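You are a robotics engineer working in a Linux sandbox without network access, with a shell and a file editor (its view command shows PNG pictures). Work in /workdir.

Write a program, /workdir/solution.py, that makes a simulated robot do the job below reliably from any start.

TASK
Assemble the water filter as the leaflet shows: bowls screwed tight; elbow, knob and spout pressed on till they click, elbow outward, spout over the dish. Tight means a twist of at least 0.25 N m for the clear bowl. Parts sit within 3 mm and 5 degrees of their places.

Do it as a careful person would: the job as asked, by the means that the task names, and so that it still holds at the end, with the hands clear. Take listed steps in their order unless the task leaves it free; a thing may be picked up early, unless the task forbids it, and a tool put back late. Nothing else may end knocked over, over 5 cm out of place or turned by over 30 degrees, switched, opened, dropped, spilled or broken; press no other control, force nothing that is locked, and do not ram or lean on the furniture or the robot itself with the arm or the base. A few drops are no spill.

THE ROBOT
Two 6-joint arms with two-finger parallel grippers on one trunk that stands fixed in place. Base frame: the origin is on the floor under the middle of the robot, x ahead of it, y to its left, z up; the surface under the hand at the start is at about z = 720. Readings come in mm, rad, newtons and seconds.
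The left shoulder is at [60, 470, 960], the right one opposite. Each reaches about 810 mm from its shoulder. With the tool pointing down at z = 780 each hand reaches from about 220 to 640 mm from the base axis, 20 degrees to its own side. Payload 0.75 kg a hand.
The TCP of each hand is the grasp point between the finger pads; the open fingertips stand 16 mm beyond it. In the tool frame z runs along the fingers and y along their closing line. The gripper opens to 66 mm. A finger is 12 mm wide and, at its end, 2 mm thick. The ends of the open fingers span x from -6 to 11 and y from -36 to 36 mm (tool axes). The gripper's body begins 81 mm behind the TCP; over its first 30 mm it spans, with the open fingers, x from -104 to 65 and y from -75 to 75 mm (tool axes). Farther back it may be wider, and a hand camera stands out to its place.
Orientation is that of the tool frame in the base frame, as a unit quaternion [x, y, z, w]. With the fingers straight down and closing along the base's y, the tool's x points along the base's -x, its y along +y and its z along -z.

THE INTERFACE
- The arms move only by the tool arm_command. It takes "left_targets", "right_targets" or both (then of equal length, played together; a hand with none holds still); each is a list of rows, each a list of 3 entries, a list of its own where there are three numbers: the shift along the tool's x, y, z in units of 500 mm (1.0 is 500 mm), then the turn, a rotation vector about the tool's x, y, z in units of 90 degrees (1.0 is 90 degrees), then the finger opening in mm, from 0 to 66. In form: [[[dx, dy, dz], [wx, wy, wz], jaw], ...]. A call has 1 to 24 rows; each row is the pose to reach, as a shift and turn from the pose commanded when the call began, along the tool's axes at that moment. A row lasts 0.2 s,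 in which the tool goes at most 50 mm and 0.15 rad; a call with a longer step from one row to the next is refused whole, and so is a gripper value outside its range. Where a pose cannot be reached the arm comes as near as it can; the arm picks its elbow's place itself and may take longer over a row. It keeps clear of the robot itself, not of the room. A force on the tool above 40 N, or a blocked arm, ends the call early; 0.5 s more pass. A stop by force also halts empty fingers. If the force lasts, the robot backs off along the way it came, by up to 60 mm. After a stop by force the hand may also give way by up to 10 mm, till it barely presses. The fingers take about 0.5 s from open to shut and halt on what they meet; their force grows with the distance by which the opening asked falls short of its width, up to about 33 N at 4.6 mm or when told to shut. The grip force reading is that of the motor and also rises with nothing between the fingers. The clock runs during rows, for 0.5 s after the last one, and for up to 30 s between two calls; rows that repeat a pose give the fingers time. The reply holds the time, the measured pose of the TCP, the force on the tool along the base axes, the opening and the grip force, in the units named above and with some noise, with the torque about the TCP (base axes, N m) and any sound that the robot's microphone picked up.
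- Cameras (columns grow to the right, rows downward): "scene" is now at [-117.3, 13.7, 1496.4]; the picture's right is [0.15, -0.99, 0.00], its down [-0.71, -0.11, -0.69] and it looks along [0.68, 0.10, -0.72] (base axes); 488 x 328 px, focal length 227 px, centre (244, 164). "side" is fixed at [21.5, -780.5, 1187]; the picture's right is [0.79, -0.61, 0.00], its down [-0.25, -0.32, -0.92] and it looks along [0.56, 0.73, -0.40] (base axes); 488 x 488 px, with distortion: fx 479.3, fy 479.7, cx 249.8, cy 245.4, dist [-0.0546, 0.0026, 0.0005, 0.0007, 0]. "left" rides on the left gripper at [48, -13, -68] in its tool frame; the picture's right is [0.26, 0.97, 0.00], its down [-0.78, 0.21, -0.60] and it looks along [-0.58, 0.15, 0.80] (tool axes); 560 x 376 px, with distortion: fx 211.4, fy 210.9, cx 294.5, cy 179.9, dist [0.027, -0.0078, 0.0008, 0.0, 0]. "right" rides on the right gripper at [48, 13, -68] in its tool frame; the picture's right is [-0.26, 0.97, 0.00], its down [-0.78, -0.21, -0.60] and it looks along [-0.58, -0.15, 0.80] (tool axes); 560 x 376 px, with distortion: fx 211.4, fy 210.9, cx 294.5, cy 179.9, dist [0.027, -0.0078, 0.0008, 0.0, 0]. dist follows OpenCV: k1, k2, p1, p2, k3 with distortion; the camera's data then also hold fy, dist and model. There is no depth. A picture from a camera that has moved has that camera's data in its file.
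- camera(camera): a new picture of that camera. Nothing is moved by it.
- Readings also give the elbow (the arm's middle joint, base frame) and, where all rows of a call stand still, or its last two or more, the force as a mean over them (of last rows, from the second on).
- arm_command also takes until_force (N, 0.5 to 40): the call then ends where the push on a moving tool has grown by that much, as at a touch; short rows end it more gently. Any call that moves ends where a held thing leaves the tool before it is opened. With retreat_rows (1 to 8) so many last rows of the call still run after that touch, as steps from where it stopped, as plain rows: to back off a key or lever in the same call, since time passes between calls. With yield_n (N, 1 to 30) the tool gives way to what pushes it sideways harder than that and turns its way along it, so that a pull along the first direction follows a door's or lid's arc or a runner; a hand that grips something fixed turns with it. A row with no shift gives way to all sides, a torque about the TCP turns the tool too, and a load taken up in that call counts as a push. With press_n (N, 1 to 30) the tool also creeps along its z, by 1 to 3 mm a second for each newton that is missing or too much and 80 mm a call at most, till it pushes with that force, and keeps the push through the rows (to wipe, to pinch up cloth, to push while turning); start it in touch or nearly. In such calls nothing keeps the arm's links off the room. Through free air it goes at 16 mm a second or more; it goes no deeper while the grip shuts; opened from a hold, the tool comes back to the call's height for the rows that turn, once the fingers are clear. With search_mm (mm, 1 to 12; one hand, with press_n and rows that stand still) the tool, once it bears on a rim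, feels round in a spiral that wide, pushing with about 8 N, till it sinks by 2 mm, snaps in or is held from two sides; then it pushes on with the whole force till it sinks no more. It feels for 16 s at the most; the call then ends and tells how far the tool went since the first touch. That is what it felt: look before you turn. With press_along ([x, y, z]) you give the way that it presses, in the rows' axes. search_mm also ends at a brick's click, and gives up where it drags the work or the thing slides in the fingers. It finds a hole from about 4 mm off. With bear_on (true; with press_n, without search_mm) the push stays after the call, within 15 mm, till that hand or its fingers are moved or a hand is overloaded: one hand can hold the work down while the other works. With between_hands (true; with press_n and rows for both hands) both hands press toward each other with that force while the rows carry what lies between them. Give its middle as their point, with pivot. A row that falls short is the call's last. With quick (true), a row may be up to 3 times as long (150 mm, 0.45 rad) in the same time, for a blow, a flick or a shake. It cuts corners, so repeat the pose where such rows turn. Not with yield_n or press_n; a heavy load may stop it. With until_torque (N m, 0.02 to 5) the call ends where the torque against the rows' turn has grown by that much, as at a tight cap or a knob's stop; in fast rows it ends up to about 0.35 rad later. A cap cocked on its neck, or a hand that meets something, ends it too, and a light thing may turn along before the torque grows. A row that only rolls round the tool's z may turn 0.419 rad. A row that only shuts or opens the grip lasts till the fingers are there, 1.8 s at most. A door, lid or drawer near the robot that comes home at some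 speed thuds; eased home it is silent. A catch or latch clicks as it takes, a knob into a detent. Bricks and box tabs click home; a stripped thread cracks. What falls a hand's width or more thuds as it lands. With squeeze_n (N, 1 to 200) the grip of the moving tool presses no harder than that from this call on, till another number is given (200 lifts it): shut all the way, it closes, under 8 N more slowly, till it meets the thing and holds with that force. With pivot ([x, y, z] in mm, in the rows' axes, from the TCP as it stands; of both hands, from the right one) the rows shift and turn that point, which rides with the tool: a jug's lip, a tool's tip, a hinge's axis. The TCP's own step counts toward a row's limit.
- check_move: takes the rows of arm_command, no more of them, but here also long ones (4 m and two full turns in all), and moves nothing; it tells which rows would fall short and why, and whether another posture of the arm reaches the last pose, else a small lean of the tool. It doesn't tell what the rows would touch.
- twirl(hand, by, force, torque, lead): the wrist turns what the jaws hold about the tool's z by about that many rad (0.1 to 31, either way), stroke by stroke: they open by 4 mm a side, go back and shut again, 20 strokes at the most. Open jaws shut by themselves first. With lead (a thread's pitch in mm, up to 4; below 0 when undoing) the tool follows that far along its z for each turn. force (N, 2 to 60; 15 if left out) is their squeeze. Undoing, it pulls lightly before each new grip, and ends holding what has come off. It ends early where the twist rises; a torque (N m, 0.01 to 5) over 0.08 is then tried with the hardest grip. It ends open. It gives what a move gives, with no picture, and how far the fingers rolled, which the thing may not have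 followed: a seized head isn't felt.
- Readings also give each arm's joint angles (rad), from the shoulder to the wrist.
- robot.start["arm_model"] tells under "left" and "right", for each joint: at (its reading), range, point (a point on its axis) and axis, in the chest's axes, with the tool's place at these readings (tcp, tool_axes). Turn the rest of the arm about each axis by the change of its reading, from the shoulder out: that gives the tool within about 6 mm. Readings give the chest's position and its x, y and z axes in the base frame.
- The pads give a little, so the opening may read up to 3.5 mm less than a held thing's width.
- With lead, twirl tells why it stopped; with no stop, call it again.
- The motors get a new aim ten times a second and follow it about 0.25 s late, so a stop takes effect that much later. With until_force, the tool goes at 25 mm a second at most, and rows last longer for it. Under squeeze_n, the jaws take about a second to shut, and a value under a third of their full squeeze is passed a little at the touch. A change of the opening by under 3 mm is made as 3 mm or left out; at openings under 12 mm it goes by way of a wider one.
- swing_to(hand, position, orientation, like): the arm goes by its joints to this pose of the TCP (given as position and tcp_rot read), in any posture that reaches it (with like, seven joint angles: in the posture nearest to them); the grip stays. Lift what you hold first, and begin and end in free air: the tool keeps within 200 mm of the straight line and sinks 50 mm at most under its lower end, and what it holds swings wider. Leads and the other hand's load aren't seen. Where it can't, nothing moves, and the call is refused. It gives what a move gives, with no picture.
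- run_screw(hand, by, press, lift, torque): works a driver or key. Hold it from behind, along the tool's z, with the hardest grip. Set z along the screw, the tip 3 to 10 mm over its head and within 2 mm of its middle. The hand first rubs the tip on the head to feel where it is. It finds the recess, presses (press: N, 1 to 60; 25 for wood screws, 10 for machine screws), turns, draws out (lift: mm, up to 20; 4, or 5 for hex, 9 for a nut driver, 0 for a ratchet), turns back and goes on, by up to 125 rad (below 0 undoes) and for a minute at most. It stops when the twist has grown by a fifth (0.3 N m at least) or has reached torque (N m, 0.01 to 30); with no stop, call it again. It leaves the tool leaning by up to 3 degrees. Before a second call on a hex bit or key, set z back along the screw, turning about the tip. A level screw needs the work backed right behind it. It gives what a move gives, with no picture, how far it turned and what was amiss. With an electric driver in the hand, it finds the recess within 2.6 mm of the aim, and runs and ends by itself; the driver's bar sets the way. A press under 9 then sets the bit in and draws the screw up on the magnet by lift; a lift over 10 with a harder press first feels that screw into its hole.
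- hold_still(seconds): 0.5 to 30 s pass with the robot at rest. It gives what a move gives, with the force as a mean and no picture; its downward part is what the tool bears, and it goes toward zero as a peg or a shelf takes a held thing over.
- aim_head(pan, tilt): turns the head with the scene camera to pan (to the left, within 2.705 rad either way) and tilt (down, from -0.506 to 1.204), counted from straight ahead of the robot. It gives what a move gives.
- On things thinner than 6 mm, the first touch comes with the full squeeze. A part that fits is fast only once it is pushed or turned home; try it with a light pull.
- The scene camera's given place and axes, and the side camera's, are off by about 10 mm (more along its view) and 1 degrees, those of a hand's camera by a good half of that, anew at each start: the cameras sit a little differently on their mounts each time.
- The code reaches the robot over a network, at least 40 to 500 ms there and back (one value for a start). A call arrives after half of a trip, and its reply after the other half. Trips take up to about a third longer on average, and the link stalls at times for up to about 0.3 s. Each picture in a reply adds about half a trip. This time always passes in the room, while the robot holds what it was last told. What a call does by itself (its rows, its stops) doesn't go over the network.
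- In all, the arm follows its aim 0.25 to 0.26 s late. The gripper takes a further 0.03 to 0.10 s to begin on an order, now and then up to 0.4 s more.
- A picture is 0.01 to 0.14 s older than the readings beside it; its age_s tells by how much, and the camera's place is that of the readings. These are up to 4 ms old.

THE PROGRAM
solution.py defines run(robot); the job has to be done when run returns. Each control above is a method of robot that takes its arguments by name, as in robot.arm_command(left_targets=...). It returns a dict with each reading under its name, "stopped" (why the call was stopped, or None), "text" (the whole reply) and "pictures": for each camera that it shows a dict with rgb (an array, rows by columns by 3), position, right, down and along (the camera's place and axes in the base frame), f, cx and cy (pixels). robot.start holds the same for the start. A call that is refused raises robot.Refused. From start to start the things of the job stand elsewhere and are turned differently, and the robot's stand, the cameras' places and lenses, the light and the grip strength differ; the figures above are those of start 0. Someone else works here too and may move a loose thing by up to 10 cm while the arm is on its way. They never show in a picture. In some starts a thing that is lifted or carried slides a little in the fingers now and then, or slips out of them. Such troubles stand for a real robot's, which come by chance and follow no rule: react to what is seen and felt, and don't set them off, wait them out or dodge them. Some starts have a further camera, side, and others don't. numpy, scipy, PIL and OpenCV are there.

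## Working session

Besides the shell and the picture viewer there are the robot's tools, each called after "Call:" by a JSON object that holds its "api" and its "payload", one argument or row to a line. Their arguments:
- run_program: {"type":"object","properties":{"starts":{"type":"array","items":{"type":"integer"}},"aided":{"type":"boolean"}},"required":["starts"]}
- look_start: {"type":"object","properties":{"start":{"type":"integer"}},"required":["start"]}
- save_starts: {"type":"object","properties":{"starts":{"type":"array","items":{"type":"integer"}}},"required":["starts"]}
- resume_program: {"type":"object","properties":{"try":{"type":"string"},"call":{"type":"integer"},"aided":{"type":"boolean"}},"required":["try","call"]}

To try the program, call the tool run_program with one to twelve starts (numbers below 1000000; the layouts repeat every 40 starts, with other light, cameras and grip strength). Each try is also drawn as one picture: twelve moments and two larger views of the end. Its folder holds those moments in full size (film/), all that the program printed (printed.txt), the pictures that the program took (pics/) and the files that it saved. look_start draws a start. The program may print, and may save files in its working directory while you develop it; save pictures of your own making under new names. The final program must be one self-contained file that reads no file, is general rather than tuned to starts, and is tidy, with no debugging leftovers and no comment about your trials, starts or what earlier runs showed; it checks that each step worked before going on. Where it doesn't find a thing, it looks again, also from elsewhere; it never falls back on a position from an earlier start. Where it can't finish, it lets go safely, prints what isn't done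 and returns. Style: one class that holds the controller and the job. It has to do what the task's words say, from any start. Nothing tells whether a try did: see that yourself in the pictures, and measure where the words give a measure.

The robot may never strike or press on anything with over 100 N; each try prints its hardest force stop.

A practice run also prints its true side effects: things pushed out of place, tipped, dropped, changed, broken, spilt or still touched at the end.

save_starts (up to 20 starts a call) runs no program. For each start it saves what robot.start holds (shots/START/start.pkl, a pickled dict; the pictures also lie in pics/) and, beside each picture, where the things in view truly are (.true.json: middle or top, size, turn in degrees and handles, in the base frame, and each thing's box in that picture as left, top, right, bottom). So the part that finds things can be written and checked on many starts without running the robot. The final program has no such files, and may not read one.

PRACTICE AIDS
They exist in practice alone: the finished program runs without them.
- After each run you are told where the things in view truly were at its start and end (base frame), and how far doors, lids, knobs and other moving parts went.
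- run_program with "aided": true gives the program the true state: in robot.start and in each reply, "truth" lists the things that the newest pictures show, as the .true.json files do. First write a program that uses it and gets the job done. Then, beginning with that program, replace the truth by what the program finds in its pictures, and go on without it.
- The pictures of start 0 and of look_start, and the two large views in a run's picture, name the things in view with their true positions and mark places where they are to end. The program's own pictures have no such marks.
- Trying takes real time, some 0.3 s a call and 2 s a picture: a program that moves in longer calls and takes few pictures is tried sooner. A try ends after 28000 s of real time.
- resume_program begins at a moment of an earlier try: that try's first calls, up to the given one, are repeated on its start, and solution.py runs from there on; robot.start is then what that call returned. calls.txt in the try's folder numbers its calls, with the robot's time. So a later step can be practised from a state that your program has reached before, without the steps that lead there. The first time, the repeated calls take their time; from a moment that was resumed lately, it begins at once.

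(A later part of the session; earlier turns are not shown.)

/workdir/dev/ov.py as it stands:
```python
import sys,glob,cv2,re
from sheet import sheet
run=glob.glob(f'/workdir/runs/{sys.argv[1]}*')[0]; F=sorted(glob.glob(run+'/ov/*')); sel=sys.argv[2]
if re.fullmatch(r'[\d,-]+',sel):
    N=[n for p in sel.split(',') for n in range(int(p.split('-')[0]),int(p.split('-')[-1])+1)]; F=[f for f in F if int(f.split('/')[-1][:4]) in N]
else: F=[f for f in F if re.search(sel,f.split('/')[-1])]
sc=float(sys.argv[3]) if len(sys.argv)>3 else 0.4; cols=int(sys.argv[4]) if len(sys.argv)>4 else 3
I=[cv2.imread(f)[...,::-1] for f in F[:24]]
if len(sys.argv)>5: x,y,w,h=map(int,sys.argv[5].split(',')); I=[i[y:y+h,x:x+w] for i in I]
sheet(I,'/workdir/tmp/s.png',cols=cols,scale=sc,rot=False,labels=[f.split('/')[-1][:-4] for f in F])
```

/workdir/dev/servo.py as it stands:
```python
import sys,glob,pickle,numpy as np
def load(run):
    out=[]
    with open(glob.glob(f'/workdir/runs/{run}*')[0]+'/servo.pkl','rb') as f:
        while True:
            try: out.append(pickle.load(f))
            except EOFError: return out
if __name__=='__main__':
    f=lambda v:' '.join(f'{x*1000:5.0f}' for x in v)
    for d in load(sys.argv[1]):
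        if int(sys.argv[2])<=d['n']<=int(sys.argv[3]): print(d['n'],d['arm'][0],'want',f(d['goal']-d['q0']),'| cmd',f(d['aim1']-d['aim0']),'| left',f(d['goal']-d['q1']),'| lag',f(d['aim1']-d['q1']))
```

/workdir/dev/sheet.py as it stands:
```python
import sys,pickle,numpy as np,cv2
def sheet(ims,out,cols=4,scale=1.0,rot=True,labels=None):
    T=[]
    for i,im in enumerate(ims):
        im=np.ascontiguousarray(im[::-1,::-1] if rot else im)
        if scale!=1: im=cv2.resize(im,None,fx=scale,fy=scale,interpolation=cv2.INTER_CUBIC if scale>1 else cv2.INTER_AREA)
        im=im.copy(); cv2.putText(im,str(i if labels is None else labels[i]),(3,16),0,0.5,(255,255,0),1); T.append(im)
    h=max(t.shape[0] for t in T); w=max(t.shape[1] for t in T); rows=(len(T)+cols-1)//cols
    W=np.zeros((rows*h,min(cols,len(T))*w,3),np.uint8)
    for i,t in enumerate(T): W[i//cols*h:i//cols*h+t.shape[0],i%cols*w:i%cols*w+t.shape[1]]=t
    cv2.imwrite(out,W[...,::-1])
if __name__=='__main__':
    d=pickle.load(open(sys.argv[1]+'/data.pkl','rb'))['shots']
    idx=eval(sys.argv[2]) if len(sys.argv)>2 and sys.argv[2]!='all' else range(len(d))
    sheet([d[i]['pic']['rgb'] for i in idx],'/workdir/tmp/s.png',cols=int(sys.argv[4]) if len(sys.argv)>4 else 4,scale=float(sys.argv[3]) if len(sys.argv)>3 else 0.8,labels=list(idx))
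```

```bash
cd /workdir; grep -v -E "truth|tcp" runs/014_start12/log.txt | cut -c1-170; python3 dev/servo.py 014 72 130; python3 dev/ov.py 014 'held|base' 0.55 5 300,250,600,450
```

```text
#72 ring 2.52 left 0.00
#76 close ring 0.98 79 [1.24 1.54 0.14 -0.18 -0.37 0.01]
#78 close ring 0.99 71 [-0.38 0.73 -0.32 -0.12 -0.04 -0.00]
#80 settled 1 [-0.23 0.23 0.35 0.17 -0.10 -0.00]
#81 gripped [3.5] [30.5]
#83 held ring 0.79 42 [-1.92 -1.19 0.59 -0.10 1.00 0.00] [3.5]
#85 held ring 0.69 37 [-0.28 -0.39 -0.20 1.36 -0.66 -0.02] [3.5]
#85 base 0.75 64 [1.06 0.77 0.58 -0.12 -0.06 0.05]
#90 settled 3 [0.20 0.08 1.22 0.00 -0.26 -0.11]
#90 checkpoint hover
#91 held ring 0.65 35 [0.32 0.48 0.37 -2.37 -0.14 0.00] [3.5]
#95 base 0.87 87 [-0.42 -0.26 0.22 0.08 -0.11 -0.04]
#95 ring 2.60 right 0.00
#99 close ring 0.96 75 [0.25 1.02 -0.07 0.07 0.35 0.00]
#101 close ring 0.99 69 [0.28 -0.04 0.29 -0.23 0.09 0.01]
#105 settled 3 [-0.12 -0.30 4.8 -0.54 -0.23 0.54]
#106 gripped [3.5] [29.5]
#108 held ring 0.73 37 [-2.15 1.03 0.61 -0.37 0.57 0.01] [3.5]
#110 held ring 0.59 30 [0.23 0.40 0.35 0.15 1.68 -0.01] [3.5]
#110 base 0.66 50 [-0.48 -0.91 -0.83 -0.02 0.06 0.01]
#120 settled 7 [6.1 7.0 12.5 1.45 -1.55 0.40]
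#120 checkpoint hover
#121 held ring 0.53 27 [-0.74 0.69 3.9 -6.0 3.6 -0.07] [3.8]
#125 base 0.85 79 [1.78 1.49 -1.01 -0.01 0.09 -0.07]
#125 ring 2.38 right 0.00
#127 close ring 0.97 76 [0.15 0.73 0.27 0.11 -0.07 0.00]
#129 close ring 0.96 68 [-0.01 0.13 0.17 -0.01 0.19 0.00]
#132 settled 2 [0.37 -0.31 2.07 -0.23 -0.06 0.15]
#133 gripped [3.5] [30.1]
#135 held ring 0.80 41 [-1.71 0.98 0.42 0.51 0.87 -0.00] [3.5]
#137 held ring 0.65 34 [0.11 -0.21 0.10 0.81 -0.77 -0.00] [3.5]
#137 base 0.68 56 [1.70 2.13 -0.63 0.16 0.16 -0.03]
#147 settled 7 [1.44 -1.48 3.8 -0.07 0.60 -0.31]
#147 checkpoint hover
#148 held ring 0.77 41 [-0.34 0.77 2.05 -6.9 -0.53 -0.02] [3.5]
#152 base 0.93 113 [2.15 1.92 -0.10 0.06 0.12 -0.11]
#152 checkpoint rings
73 r want  -838  -651   542   -31   100  -175 | cmd  -852  -660   549   -30   108  -186 | left    -2     8    -1     2    -3     3 | lag    -7   -13    -2    -2    -1     0
75 l want -1160   950  -550    -1  -264 -1031 | cmd -1169   948  -557    -0  -266 -1038 | left     1     4    -0    -1     1    -2 | lag    -4    -4   -17    -3    -3    -8
77 l want     3    52    21     4   -76    -3 | cmd    15    52    37     8   -76    -3 | left    -2    -5     0     1    -1     3 | lag     6    -9    -2     2    -4    -5
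79 l want    -1    43     7     1   -58     3 | cmd   -10    43     7     1   -58    14 | left    -1    -1    -0    -3    -2     1 | lag    -4    -9    -2    -2    -6     7
80 l want     0     0     0    -7    -3     5 | cmd     0    -0    -0   -11    -3     5 | left     0     0     0    -0     1    -0 | lag    -4    -9    -2    -5    -4     7
82 l want    -0   -79    -3     0    83    -0 | cmd    -0  -100   -19     0    88    -1 | left    -0    -6     4     0    -2    -2 | lag    -4   -36   -15    -0     2    -2
84 l want   159   125  -277     2   141   946 | cmd   158   153  -279     3   141   951 | left    -2    -2     4    -1    -4     3 | lag    -7   -10   -13    -0    -2     7
86 l want    11     4   -11   -29    14    23 | cmd    23     4   -11   -32    14    23 | left     1     4    -9    -3    12    -3 | lag     6    -6   -22    -7    10     3
87 l want     1    26    -4    -3   -15    -3 | cmd     1    26    -4    -3   -20   -14 | left    -1    -4    10     4    -8     2 | lag     5   -10   -11    -3    -3    -5
88 l want     0     0     2     1     1     3 | cmd     0     0    17     3     3    14 | left    -2    -2     0     5     3     0 | lag     3   -12     4     4     2     6
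89 l want     0     0    -4    -0     7     4 | cmd     0    -0   -18    -1    10     4 | left     2    -3     4    -6   -11    -1 | lag     5   -15    -7    -3    -7     5
90 l want     0    -6     8    -1   -15    -4 | cmd     0   -26    23    -2   -20   -15 | left     0    -1    -4     1     6     1 | lag     5   -37     5    -3    -5    -4
93 l want     3   -85   -32     1   118    -1 | cmd     3   -85   -48     4   122    -1 | left     5    -7     6    -1   -11     1 | lag     9   -42    -8    -1    -5    -3
96 l want   986 -1048   852    31    60    58 | cmd   985 -1026   858    33    66    66 | left    -2     0     2     3    -3    -3 | lag     5   -19    -0     4    -2     1
98 r want  1205  1120  -884    51  -126  1037 | cmd  1213  1116  -895    53  -125  1040 | left    -6     5    -6     4     4    -7 | lag    -0    -4   -25     5     1     0
100 r want    -8    60    -6    10   -49   -11 | cmd   -19    59    -6    10   -49   -20 | left     3    -2     6    -1     1     1 | lag    -8    -7   -19     4     3    -7
102 r want     3    47    -2    -1   -35     1 | cmd    14    47    -2    -4   -35     4 | left     3    -5     9    -6    -3     8 | lag     6   -12   -10    -4    -1     3
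103 r want     0    -4     6     3    -0     1 | cmd     0   -24    26     5    -0     4 | left     0    -4    -3     1    -4     1 | lag     6   -36     7    -1    -5     8
104 r want     0     0     0     1   -13     1 | cmd     0    -0    -0     1   -13     3 | left     0     0    -7     1    -2     1 | lag     6   -36    -0    -0    -7    10
105 r want     0     0     0     1   -13     1 | cmd     0    -0    -0     1   -13     1 | left     0     0     0    -0     2    -9 | lag     6   -36    -0    -0    -5     1
107 r want     0   -72    -1    -0    73     1 | cmd     0   -72   -21    -1    78     1 | left     0    -4     3     1     4     1 | lag     4   -38   -19    -1     2     2
109 r want  -161    82  -188    -4   119 -2515 | cmd  -171   111  -190    -6   119 -2520 | left     1    -9    18     0    -5    -0 | lag    -5   -18    -3    -3    -3    -3
111 r want   -11   -16    35    31   -21   -20 | cmd   -11   -36    54    36   -25   -20 | left    -2    -2   -18     3     5    -6 | lag    -7   -40    -2     5    -2    -9
112 r want    -2    19   -14     3   -20    -7 | cmd    -2    39   -32     3   -20    -7 | left    -0     9     7    -1    -3     1 | lag    -7   -11   -13     4    -5    -8
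113 r want     0     9     6    -1    -1     1 | cmd     0     9    25    -2    -1     3 | left     0     7     1     1     5     3 | lag    -7    -4     7     4     0    -3
114 r want     0     8     0     1     6     2 | cmd     0     8     0     3    10     8 | left     1    10    -5    -2    11     2 | lag    -6     5     2     4    15     5
115 r want     0     7     0     1     6     0 | cmd     0     7     0     1     6     0 | left     0     8     0    -1     4     0 | lag    -6    14     2     3    19     6
116 r want     0     8     0    -1     4     0 | cmd     0     8     0    -3     4     0 | left     0     3    10    -1    -6    -2 | lag    -6    17    12     1    13     4
117 r want     0     0     0    -1    11    -1 | cmd     0     0     0    -3    11    -4 | left     0     0     0    -1    11    -1 | lag    -6    17    12    -3    24    -0
118 r want     0     0     0    -1    11    -1 | cmd     0     0     0    -1    11    -4 | left     0    -2     4    -1     5    -1 | lag    -6    15    16    -4    30    -5
119 r want     0     0     0    -1     9    -1 | cmd     0     0     0    -1     9    -2 | left    -1   -12   -16     8   -13     3 | lag    -7     3     0     4    17    -3
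120 r want     0     0     0     5   -47     4 | cmd     0    -0    -0    10   -51    12 | left     1    -3   -12    -6   -23    -5 | lag    -6    -0   -12     3   -10     0
123 r want    -4   -70   -52    -2   122     2 | cmd    -4   -90   -71    -5   126     2 | left     2   -14    -1    -3    17     8 | lag    -4   -33   -32    -4    11     6
126 r want   101  -332   672   -48  -379  2457 | cmd   110  -327   704   -48  -393  2457 | left    -1    -2    -4     2     5     1 | lag     4   -30    -4    -2     2     7
128 r want    -1    56     4     2   -64     2 | cmd    -4    77     4     5   -64     2 | left    -1     2     1     2    -4    -3 | lag    -0    -7    -3     3    -2     4
130 r want    -2    56    -3     5   -52    -7 | cmd    -9    56   -21     6   -52   -15 | left     0    -2     9    -5    -5     2 | lag    -7    -9   -12    -1    -7    -3
```

View /workdir/tmp/s.png

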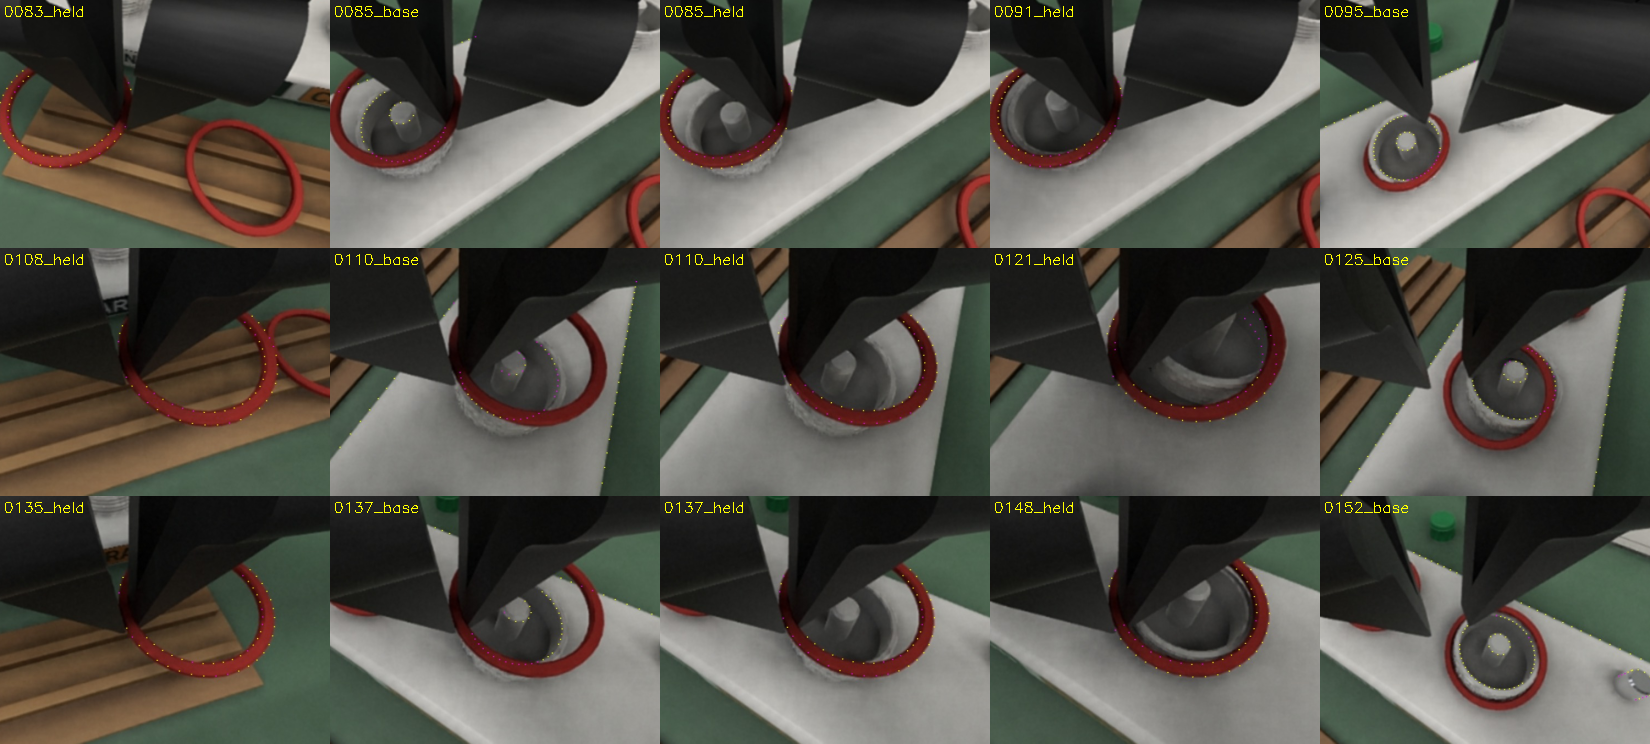

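```bash
cd /workdir && ls dev dev/src runs && wc -l dev/src/*.py && cat solution.py
```

```text
dev:
__pycache__
ba.py
build.py
calib_base.py
calib_finger.py
calib_kin.py
harness.py
job.py
kin.py
lib.py
models.py
ov.py
servo.py
sheet.py
show.py
src
vis.py

dev/src:
a_geo.py
b_vis.py
c_models.py
d_robot.py
e_plan.py
f_handle.py

runs:
003_start1
004_start0
005_start2
006_start13
006_start22
006_start6
007_start6
008_start13
008_start22
008_start6
009_start12
009_start2
009_start25
009_start7
010_start12
011_start25
011_start7
012_start12
013_start12
014_start12
  144 dev/src/a_geo.py
  258 dev/src/b_vis.py
  146 dev/src/c_models.py
  247 dev/src/d_robot.py
  122 dev/src/e_plan.py
   72 dev/src/f_handle.py
  989 total
import sys; sys.path.insert(0,'/workdir/dev')
from harness import *
def run(robot):
    J=resume(robot,'012_start12',72)
    for th in named(J,'ring'):
        m=J.plan(th); a=m.arm; J.say(th.name,m.cost,a.name,np.degrees(angle(m.take[:3,2],-Z)))
        J.take(th,m); state(J,a,'taken'); g=J.hover(th,m,18); state(J,a,'hover'); J.checkpoint('hover')
        J.check_load(a); J.release(a); where(J,a,'ring'); J.check_base(J.look(a))
    J.checkpoint('rings'); J.done()
```

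```bash
cd /workdir && cat dev/src/a_geo.py dev/src/b_vis.py
```

```text
"""Assembles the water filter with two soft arms and the cameras on their hands.

Lengths are in mm and angles in rad. A pose is a 4 x 4 matrix in the robot's base frame.
"""
from types import SimpleNamespace as NS

import cv2
import numpy as np
from scipy.sparse.csgraph import dijkstra
from scipy.spatial.transform import Rotation

cv2.setNumThreads(1)
X, Y, Z = np.eye(3)
TABLE = 720.0


# ---------------------------------------------------------------- geometry

def dot(a, b):
    return np.einsum('...i,...i', a, b)


def norm(v):
    return np.sqrt(dot(v, v))


def unit(v):
    v = np.asarray(v, float)
    return v / np.maximum(norm(v), 1e-9)[..., None]


def cross(a, b):
    return a[..., [1, 2, 0]] * b[..., [2, 0, 1]] - a[..., [2, 0, 1]] * b[..., [1, 2, 0]]


def shift(p):
    """The pose, or the poses, that shift by p."""
    p = np.asarray(p, float)
    T = np.tile(np.eye(4), p.shape[:-1] + (1, 1))
    T[..., :3, 3] = p
    return T


def spin(axis, angle):
    """The pose, or the poses, that turn about axis 0, 1 or 2."""
    T = np.tile(np.eye(4), np.shape(angle) + (1, 1))
    i, j = (axis + 1) % 3, (axis + 2) % 3
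    T[..., i, i] = T[..., j, j] = np.cos(angle)
    T[..., j, i] = np.sin(angle)
    T[..., i, j] = -T[..., j, i]
    return T


def frame(origin, z, x):
    """The pose with this origin and z axis whose x axis comes nearest to x."""
    z = unit(z)
    y = unit(cross(z, np.asarray(x, float)))
    T = shift(origin + 0 * y)
    T[..., :3, :3] = np.stack(np.broadcast_arrays(cross(y, z), y, z), -1)
    return T


def inv(T):
    back = shift(-np.einsum('...ji,...j', T[..., :3, :3], T[..., :3, 3]))
    back[..., :3, :3] = np.swapaxes(T[..., :3, :3], -1, -2)
    return back


def carry(T, points):
    """Points of a frame, seen from outside of it."""
    origin = T[..., :3, 3] if np.ndim(points) == 1 else T[..., None, :3, 3]
    return np.asarray(points, float) @ np.swapaxes(T[..., :3, :3], -1, -2) + origin


def twist(x):
    """The pose of a shift and a rotation vector."""
    T = shift(x[..., :3])
    T[..., :3, :3] = Rotation.from_rotvec(x[..., 3:]).as_matrix()
    return T


def untwist(T):
    return np.concatenate([T[..., :3, 3], Rotation.from_matrix(T[..., :3, :3]).as_rotvec()], -1)


def angle(a, b):
    return np.arccos(np.clip(dot(unit(a), unit(b)), -1, 1))


def belief(mm, degrees):
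    """The information matrix of a pose that is known this well along and about its axes."""
    return np.diag(1 / np.r_[np.broadcast_to(mm, 3), np.radians(np.broadcast_to(degrees, 3))] ** 2)


def mesh(*ranges):
    """All combinations of the given values, one flat array for each range."""
    return [a.ravel() for a in np.meshgrid(*ranges, indexing='ij')]


# ---------------------------------------------------------------- the arms

SIDES = dict(left=1, right=-1)
LINKS = ((2, (0, 0, 0)), (1, (59.6, 0, 300)), (1, (0, 0, 300)), (2, (0, 0, 0)), (1, (0, 0, 0)), (2, (0, 0, 199.75)))
LOW = np.array([-2.0, -1.7, 0.45, -2.9, 0.25, -2.95])
HIGH = np.array([2.0, 1.2, 2.75, 2.9, 2.12, 2.95])
DEAD_BAND = np.array([4.5, 11, 7, 1.5, 1.5, 4]) * 1e-3
ERROR_SPREAD = np.r_[8, 8, 8, np.radians([1.5, 2, 2, 4, 4, 4]), 0.7, 0.7, 0.7, np.radians([0.3, 0.3, 0.3])]


def links(root, q):
    """The frames at the far end of each link, for joint angles q."""
    T, frames = shift(root), []
    for j, (axis, length) in enumerate(LINKS):
        T = T @ spin(axis, q[..., j]) @ shift(length)
        frames.append(T)
    return frames


def joints_for(root, T):
    """The joint angles that give the tool poses T. Out of reach, the elbow comes out straight."""
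    wrist = T[..., :3, 3] - T[..., :3, 2] * LINKS[5][1][2] - root
    (offset, _, upper), lower = LINKS[1][1], LINKS[2][1][2]
    kink, upper = np.arctan2(offset, upper), np.hypot(offset, upper)
    waist = np.arctan2(wrist[..., 1], wrist[..., 0])
    bend = np.arccos(np.clip((dot(wrist, wrist) - upper ** 2 - lower ** 2) / (2 * upper * lower), -1, 1))
    shoulder = angle(wrist, Z) - np.arctan2(lower * np.sin(bend), upper + lower * np.cos(bend)) - kink
    M = spin(1, -shoulder - bend - kink) @ spin(2, -waist) @ T
    return np.stack([waist, shoulder, bend + kink, np.arctan2(M[..., 1, 2], M[..., 0, 2]),
                     np.arccos(np.clip(M[..., 2, 2], -1, 1)), np.arctan2(M[..., 2, 1], -M[..., 2, 0])], -1)


def sag_terms(q):
    """What each joint's lag depends on: a constant and the torque of the arm's weight."""
    F = [T[..., :3, 3] for T in links(np.zeros(3), q)]
    masses = ((0.8, F[1] / 2), (0.7, (F[1] + F[2]) / 2), (0.9, 0.45 * F[5] + 0.55 * F[2]))
    frames, pivots = links(np.zeros(3), q), (F[0], F[0], F[1], F[2], F[2], F[2])
    torques = [sum(dot(frames[j][..., :3, LINKS[j][0]], cross(centre - pivots[j], -9.81e-3 * mass * Z))
                   for mass, centre in masses[max(0, min(j - 1, 2)):]) for j in range(6)]
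    return np.stack([np.ones_like(q), np.stack(torques, -1)], -1)


def pointing(place, heading, tilt, roll=0.0):
    """A tool pose that leans by tilt from straight down toward heading, the camera behind it."""
    return shift(place) @ spin(2, heading) @ spin(1, np.pi - tilt) @ spin(2, roll)


# ---------------------------------------------------------------- seeing

# Log brightness, red over green, blue over green, and the spreads of brightness and hue.
COLOURS = dict(white=(0.6, 0, 0, 0.4, 0.15), shade=(-0.1, 0, 0, 0.4, 0.15), grey=(0.25, 0, 0.02, 0.6, 0.14),
               black=(-1.3, -0.05, 0, 0.5, 0.18), slate=(-0.8, -0.04, 0.04, 0.45, 0.15), chrome=(0.1, 0, 0, 1.5, 0.14),
               blue=(-0.3, -0.55, 0.5, 0.7, 0.28), red=(-0.25, 0.98, -0.1, 0.6, 0.33), orange=(-0.4, 0.5, -0.5, 0.6, 0.25),
               green=(-0.45, -0.8, -0.5, 0.6, 0.28), brass=(-0.2, 0.25, -0.9, 0.6, 0.35), wood=(-0.1, 0.35, -0.42, 0.6, 0.2),
               table=(-0.15, -0.235, -0.2, 0.5, 0.12), glass=(-0.45, -0.26, -0.11, 0.3, 0.08), finger=(-1.5, 0, 0, 0.6, 0.3))
NAMES = list(COLOURS)
TONES = np.array(list(COLOURS.values()), np.float32)
BLUR = 0.3  # Pixels by which an outline looks drawn in.


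def tone(rgb):
    log = np.log(rgb + 0.08)
    return np.stack([np.log(rgb.mean(-1) + 0.02), log[..., 0] - log[..., 1], log[..., 2] - log[..., 1]], -1)


def likeness(tones, known):
    """How like a known colour the tones are, from 0 to 1."""
    d = tones - known[..., :3]
    d = (d[..., 0] / known[..., 3]) ** 2 + (d[..., 1] ** 2 + d[..., 2] ** 2) / known[..., 4] ** 2
    return 1 / (1 + 0.5 * d + 0.25 * d * d)


def shape(rounds=(), boxes=(), tubes=(), lines=(), step=3.0):
    """The edges and solids of a thing, as short pieces of rounded creases between two faces.

    rounds: foot, axis, length, radius, bore, bevel, colours of side, end and bore, and letters
    for what shows (side, foot, top; in capitals, the bore's rim). boxes: corners, bevel, colour.
    tubes: points, radius, colour. lines: ends, outward direction, number of pieces, colour.
    """
    rows, solids = [], []

    def add(points, tangent, face_a, face_b, radius, colour_a, colour_b):
        rest = np.tile([radius, NAMES.index(colour_a), NAMES.index(colour_b)], (len(points), 1))
        rows.append(np.hstack([points] + [np.broadcast_to(v, points.shape) for v in (tangent, face_a, face_b)] + [rest]))

    def along(length):
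        count = max(1, round(length / step))
        return (np.arange(count)[:, None] + 0.5) / count

    for foot, axis, length, radius, bore, bevel, colours, shows in rounds:
        side, end, inner = (colours.split() * 3)[:3]
        foot, axis = np.array(foot, float), unit(axis)
        turn = 2 * np.pi * along(max(2 * np.pi * radius, 12 * step))
        across = unit(cross(axis, X if abs(axis[0]) < 0.9 else Y))
        out = np.cos(turn) * across + np.sin(turn) * cross(axis, across)
        solids.append(np.r_[foot, axis, length, radius, bore])
        if 's' in shows:
            add(foot + axis * length * along(length), axis, 0, 0, radius, side, side)
        for letter, centre, up in (('f', foot, -axis), ('t', foot + axis * length, axis)):
            if letter in shows:
                add(centre - up * bevel + out * (radius - bevel), cross(axis, out), up, out, bevel, end, side)
            if letter.upper() in shows:
                add(centre + out * bore, cross(axis, out), up, -out, 0, end, inner)
    for low, high, bevel, colour in boxes:
        low, size = np.add(low, bevel), np.subtract(high, low) - 2 * bevel
        for i, s, t in zip(*mesh(range(3), (0, 1), (0, 1))):
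            e, f, g = np.roll(np.eye(3), -i, 0)
            if i == 2 or (t, s)[i]:
                add(low + size * (s * f + t * g + e * along(size[i] / 2)), e, f * (2 * s - 1), g * (2 * t - 1), bevel, colour, colour)
    for points, radius, colour in tubes:
            add(a + (b - a) * along(norm(b - a)), unit(b - a), 0, 0, radius, colour, colour)
            solids.append(np.r_[a, unit(b - a), norm(b - a), radius, 0])
    for a, b, out, count, colour in lines:
        add(a + (b - a) * along(count * step), unit(b - a), out, out, 0, colour, colour)
    A = np.concatenate(rows)
    return NS(points=A[:, :3], tangent=A[:, 3:6], face_a=A[:, 6:9], face_b=A[:, 9:12], radius=A[:, 12:13],
              colour_a=A[:, 13].astype(int), colour_b=A[:, 14].astype(int), solids=np.reshape(solids, (-1, 9)),
              boxes=[(np.add(low, 0.4 * bevel), np.subtract(high, 0.4 * bevel)) for low, high, bevel, _ in boxes])


def hidden(form, eye, points, grow=-0.3):
    """Which points the solids of a shape hide from the eye."""
    ray, far = unit(points - eye), norm(points - eye)[:, None] - 0.7
    foot, axis, (length, radius, bore) = form.solids[:, :3], form.solids[:, 3:6], form.solids[:, 6:].T
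    start = eye - foot
    start_z, ray_z = dot(start, axis), ray @ axis.T + 1e-9
    slope = np.maximum(1 - ray_z ** 2, 1e-9)
    middle, miss = (ray_z * start_z - ray @ start.T) / slope, dot(start, start) - start_z ** 2
    wall, hole = (np.sqrt(np.maximum(middle ** 2 - (miss - r * r) / slope, 0))
                  for r in (radius + grow, np.maximum(bore - grow, 0) * (bore > 0)))
    ends = np.array([-grow - start_z, length + grow - start_z])[:, None] / ray_z
    enter = np.maximum(np.maximum(ends.min(0), middle - wall), 0)
    leave = np.minimum(np.minimum(ends.max(0), middle + wall), far)
    hollow = np.maximum(np.minimum(leave, middle + hole) - np.maximum(enter, middle - hole), 0)
    covered = (leave - enter - hollow > 0.05).any(1)
    for low, high in form.boxes:
        ends = np.array([low - grow - eye, high + grow - eye])[:, None] / (ray + 1e-9)
        covered |= np.minimum(ends.max(0).min(1), far[:, 0]) > np.maximum(ends.min(0).max(1), 0)
    return covered


def contour(form, eye, keep=None):
    """The outlines and the borders between colours that a shape shows to the eye."""
    view = eye - form.points
    view -= form.tangent * dot(view, form.tangent)[:, None]
    sine, view = np.minimum(form.radius / (norm(view)[:, None] + 1e-9), 1), unit(view)
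    aside, count = cross(form.tangent, view) * np.sqrt(1 - sine ** 2), len(view)
    normal = np.concatenate([sine * view + aside, sine * view - aside, unit(form.face_a + form.face_b)])
    source, facing_a, facing_b = np.arange(3 * count) % count, dot(view, form.face_a), dot(view, form.face_b)
    points = form.points[source] + normal * form.radius[source]
    out = np.concatenate([normal[:2 * count], form.face_b - form.face_a])
    colour = np.concatenate([np.where(facing_a > 0, form.colour_a, form.colour_b)] * 2 + [form.colour_a])
    if keep is None:
        shown = (dot(normal, form.face_a[source]) >= 0) & (dot(normal, form.face_b[source]) >= 0)
        shown[2 * count:] = (facing_a > 0.1) & (facing_b > 0.1) & (form.colour_a != form.colour_b)
        keep = np.flatnonzero(shown)
        keep = keep[~hidden(form, eye, points[keep])]
    return NS(points=points[keep], tangent=form.tangent[source[keep]], out=out[keep], colour=colour[keep], keep=keep)


def table_colour(rgb):
    """The mean colour of the green table in a picture, which serves as white balance."""
    pixels = rgb[::3, ::3].reshape(-1, 3).astype(np.float32) + 1
    red, blue = np.log(pixels[:, [0, 2]] / pixels[:, 1:2]).T
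    green = (red + blue < -0.33) & (red < -0.1) & (red > -0.7) & (blue < -0.05) & (pixels[:, 1] > 45)
    return np.median(pixels[green], 0) if green.mean() > 0.02 else None


def make_view(picture, table):
    """A picture in balanced colours, with its lens and its camera's pose as the robot gives it."""
    rgb = cv2.GaussianBlur(picture['rgb'].astype(np.float32), (0, 0), 0.6) * np.float32([0.77, 1, 0.8] / table)
    return NS(rgb=rgb, focal=np.array([picture['f'], picture.get('fy', picture['f'])]),
              centre=np.array([picture['cx'], picture['cy']]) - 0.5, dist=picture.get('dist', np.zeros(5)),
              pose=frame(np.array(picture['position'], float), picture['along'], picture['right']),
              free=np.ones(rgb.shape[:2], np.uint8))


def project(view, points):
    """The pixels of points in the camera's frame."""
    depth = np.maximum(points[..., 2], 1.0)
    x, y = points[..., 0] / depth, points[..., 1] / depth
    r, (k1, k2, p1, p2, k3) = np.minimum(x * x + y * y, 4), view.dist
    gain = 1 + r * (k1 + r * (k2 + r * k3))
    return np.stack([x * gain + 2 * p1 * x * y + p2 * (r + 2 * x * x),
                     y * gain + 2 * p2 * x * y + p1 * (r + 2 * y * y)], -1) * view.focal + view.centre


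def sample(image, pixels):
    pixels = pixels.astype(np.float32)
    values = cv2.remap(image, pixels.reshape(-1, *pixels.shape[-2:]), None, cv2.INTER_LINEAR)
    return values.reshape(pixels.shape[:-1] + image.shape[2:])


def find_edges(view, form, T, reach, others=()):
    """Seeks a shape's edges within reach pixels. T and the poses of others are in the camera's frame."""
    lines = contour(form, inv(T)[:3, 3])
    points, turn = carry(T, lines.points), T[:3, :3].T
    pixels = project(view, points)
    tangent, out = (project(view, points + 0.1 * v @ turn) - pixels for v in (lines.tangent, lines.out))
    normal = unit(tangent[:, ::-1] * [1, -1])
    normal *= np.sign(dot(normal, out))[:, None]
    seen = (points[:, 2] > 15) & (pixels > 3).all(1) & (pixels < np.array(view.free.shape[::-1]) - 4).all(1)
    if seen.any():
        seen &= sample(view.free, pixels) > 0
    for other, pose in others:
        seen[seen] = ~hidden(other, inv(pose)[:3, 3], carry(inv(pose), points[seen]), 1.0)
    edges = NS(points=lines.points[seen], normal=normal[seen], at=pixels[seen], keep=lines.keep[seen],
               colour=lines.colour[seen], size=10 * norm(tangent[seen]), weight=np.zeros(seen.sum()))
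    if not seen.any():
        return edges
    steps = np.arange(-reach - 2, reach + 3.0)
    probes = edges.at[:, None] + steps[:, None] * edges.normal[:, None]
    rgb, free = sample(view.rgb, probes), sample(view.free, probes) > 0
    like, slope = likeness(tone(rgb), TONES[edges.colour][:, None]), norm(rgb[:, 2:] - rgb[:, :-2])
    before, here, after = slope[:, :-2], slope[:, 1:-1], slope[:, 2:]
    leaves_colour = np.maximum(like[:, :-4], like[:, 1:-3]) - np.minimum(like[:, 4:], like[:, 3:-1])
    score = np.clip(3 * leaves_colour, 0, 1) * np.minimum(here / 0.25, 1)
    score *= (here >= before) & (here > after) & free[:, :-4] & free[:, 4:]
    best = np.arange(len(score)), np.argmax(score * np.exp(-0.5 * (steps[2:-2] / (0.7 * reach + 0.5)) ** 2), 1)
    fine = 0.5 * (before - after)[best] / np.minimum((before - 2 * here + after)[best], -1e-6)
    edges.weight = score[best] * (score[best] > 0.1)
    edges.at = edges.at + (steps[2:-2][best[1]] + (fine + BLUR) * (edges.weight > 0))[:, None] * edges.normal
    return edges


def misses(view, edges, T):
    """How many pixels each edge is missed by, and how a twist of the shape changes that."""
    points = carry(T, edges.points)
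    pixels = project(view, points + 0.01 * np.r_[np.zeros((1, 3)), T[:3, :3].T][:, None])
    slope = 100 * dot(edges.normal, pixels[1:] - pixels[0]).T
    return dot(edges.normal, edges.at - pixels[0]), np.c_[slope, cross(edges.points, slope)]


def fit(views, form, guess, known, reaches=(12, 8, 5, 3, 2), others=(), start=None):
    """Moves a shape till its edges lie on those in the views. known is the information on the guess."""
    T, eyes = guess if start is None else start, [inv(view.pose) for view in views]
    for reach in reaches:
        found = [find_edges(view, form, eye @ T, reach, [(f, eye @ pose) for f, pose in others])
                 for view, eye in zip(views, eyes)]
        trust = np.concatenate([edges.weight * np.minimum(edges.size / 1.5, 1) for edges in found])
        if (trust > 0).sum() < 6:
            return NS(pose=T, share=0.0, count=0, info=0 * known, edges=found)
        for scale in (0.6, 0.3, 0.25):
            miss, J = map(np.concatenate, zip(*(misses(v, e, eye @ T) for v, e, eye in zip(views, found, eyes))))
            weighted = J.T * trust / ((1 + (miss / (scale * reach)) ** 2) * (0.7 + 0.15 * reach)) ** 2
            T = T @ twist(np.linalg.solve(weighted @ J + known, weighted @ miss - known @ untwist(inv(guess) @ T)))
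    hit = (trust > 0) & (np.abs(miss) < 1.2)
    return NS(pose=T, share=hit.mean(), count=int(hit.sum()), info=weighted @ J, edges=found)


def finger_lines(width, depth):
    """For each finger its outer edge and its pad's far edge, at these depths behind the tip."""
    depth = np.asarray(depth, float)[:, None]
    outer = [8.2, width / 2 + 2.08, 16] + depth * [0.203, 0.435, -1]
    pad = [-1.5, width / 2 - 0.07, 16] + depth * [-0.363, 0.101, -1]
    return [(side, outer * [1, side, 1], pad * [1, side, 1]) for side in (1, -1)]


def finger_shape(width):
    lines = []
    for side, outer, pad in finger_lines(width, (0, 2, 45, 55)):
        lines += [(outer[1], outer[2], X, 30, 'finger'), (pad[1], pad[3], -side * Y, 30, 'finger'),
                  (pad[0] + 6.7 * X, pad[0] + 1.7 * X, Z, 10, 'finger')]
    return shape(lines=lines)


def mask_fingers(view, mount, width):
    for _, outer, pad in finger_lines(width, np.linspace(0, 80, 9)):
        points = carry(inv(mount), np.r_[outer, pad, outer[:1] - 2 * X])
        hull = cv2.convexHull(project(view, points[points[:, 2] > 4]).round().astype(np.int32))
        cv2.fillConvexPoly(view.free, hull, 0)
        cv2.polylines(view.free, [hull], True, 0, 3)


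# ---------------------------------------------------------------- the table as a chart

CELL = 4.0
CHART = np.stack(np.meshgrid(np.arange(60, 900, CELL), np.arange(-760, 760, CELL), indexing='ij'), -1)


def chart(views, colour, height):
    """For each cell at this height over the table, how far the views agree on this colour."""
    points = np.dstack([CHART, np.full(CHART.shape[:2], TABLE + height)])
    total, count = 0, 0
    for view in views:
        local = carry(inv(view.pose), points)
        pixels = project(view, local)
        seen = sample(view.free, pixels) * (local[..., 2] > 0.4 * norm(local))
        total = total + seen * likeness(tone(sample(view.rgb, pixels)), TONES[NAMES.index(colour)])
        count = count + seen
    return total / (count + 0.1)


def match(charts, probes, yaws):
    """The best score and yaw in each cell of a pattern of probes: colour, height, weight and places."""
    scores = np.zeros((len(yaws),) + CHART.shape[:2], np.float32)
    for colour, height, weight, places in probes:
        padded = np.pad(charts(colour, height).astype(np.float32), 70) * (weight / len(places))
        for score, yaw in zip(scores, yaws):
            for i, j in (np.asarray(places) @ spin(2, yaw)[:2, :2].T / CELL + 70).round().astype(int):
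                score += padded[i:i + score.shape[0], j:j + score.shape[1]]
    return scores.max(0), np.asarray(yaws)[scores.argmax(0)]
```

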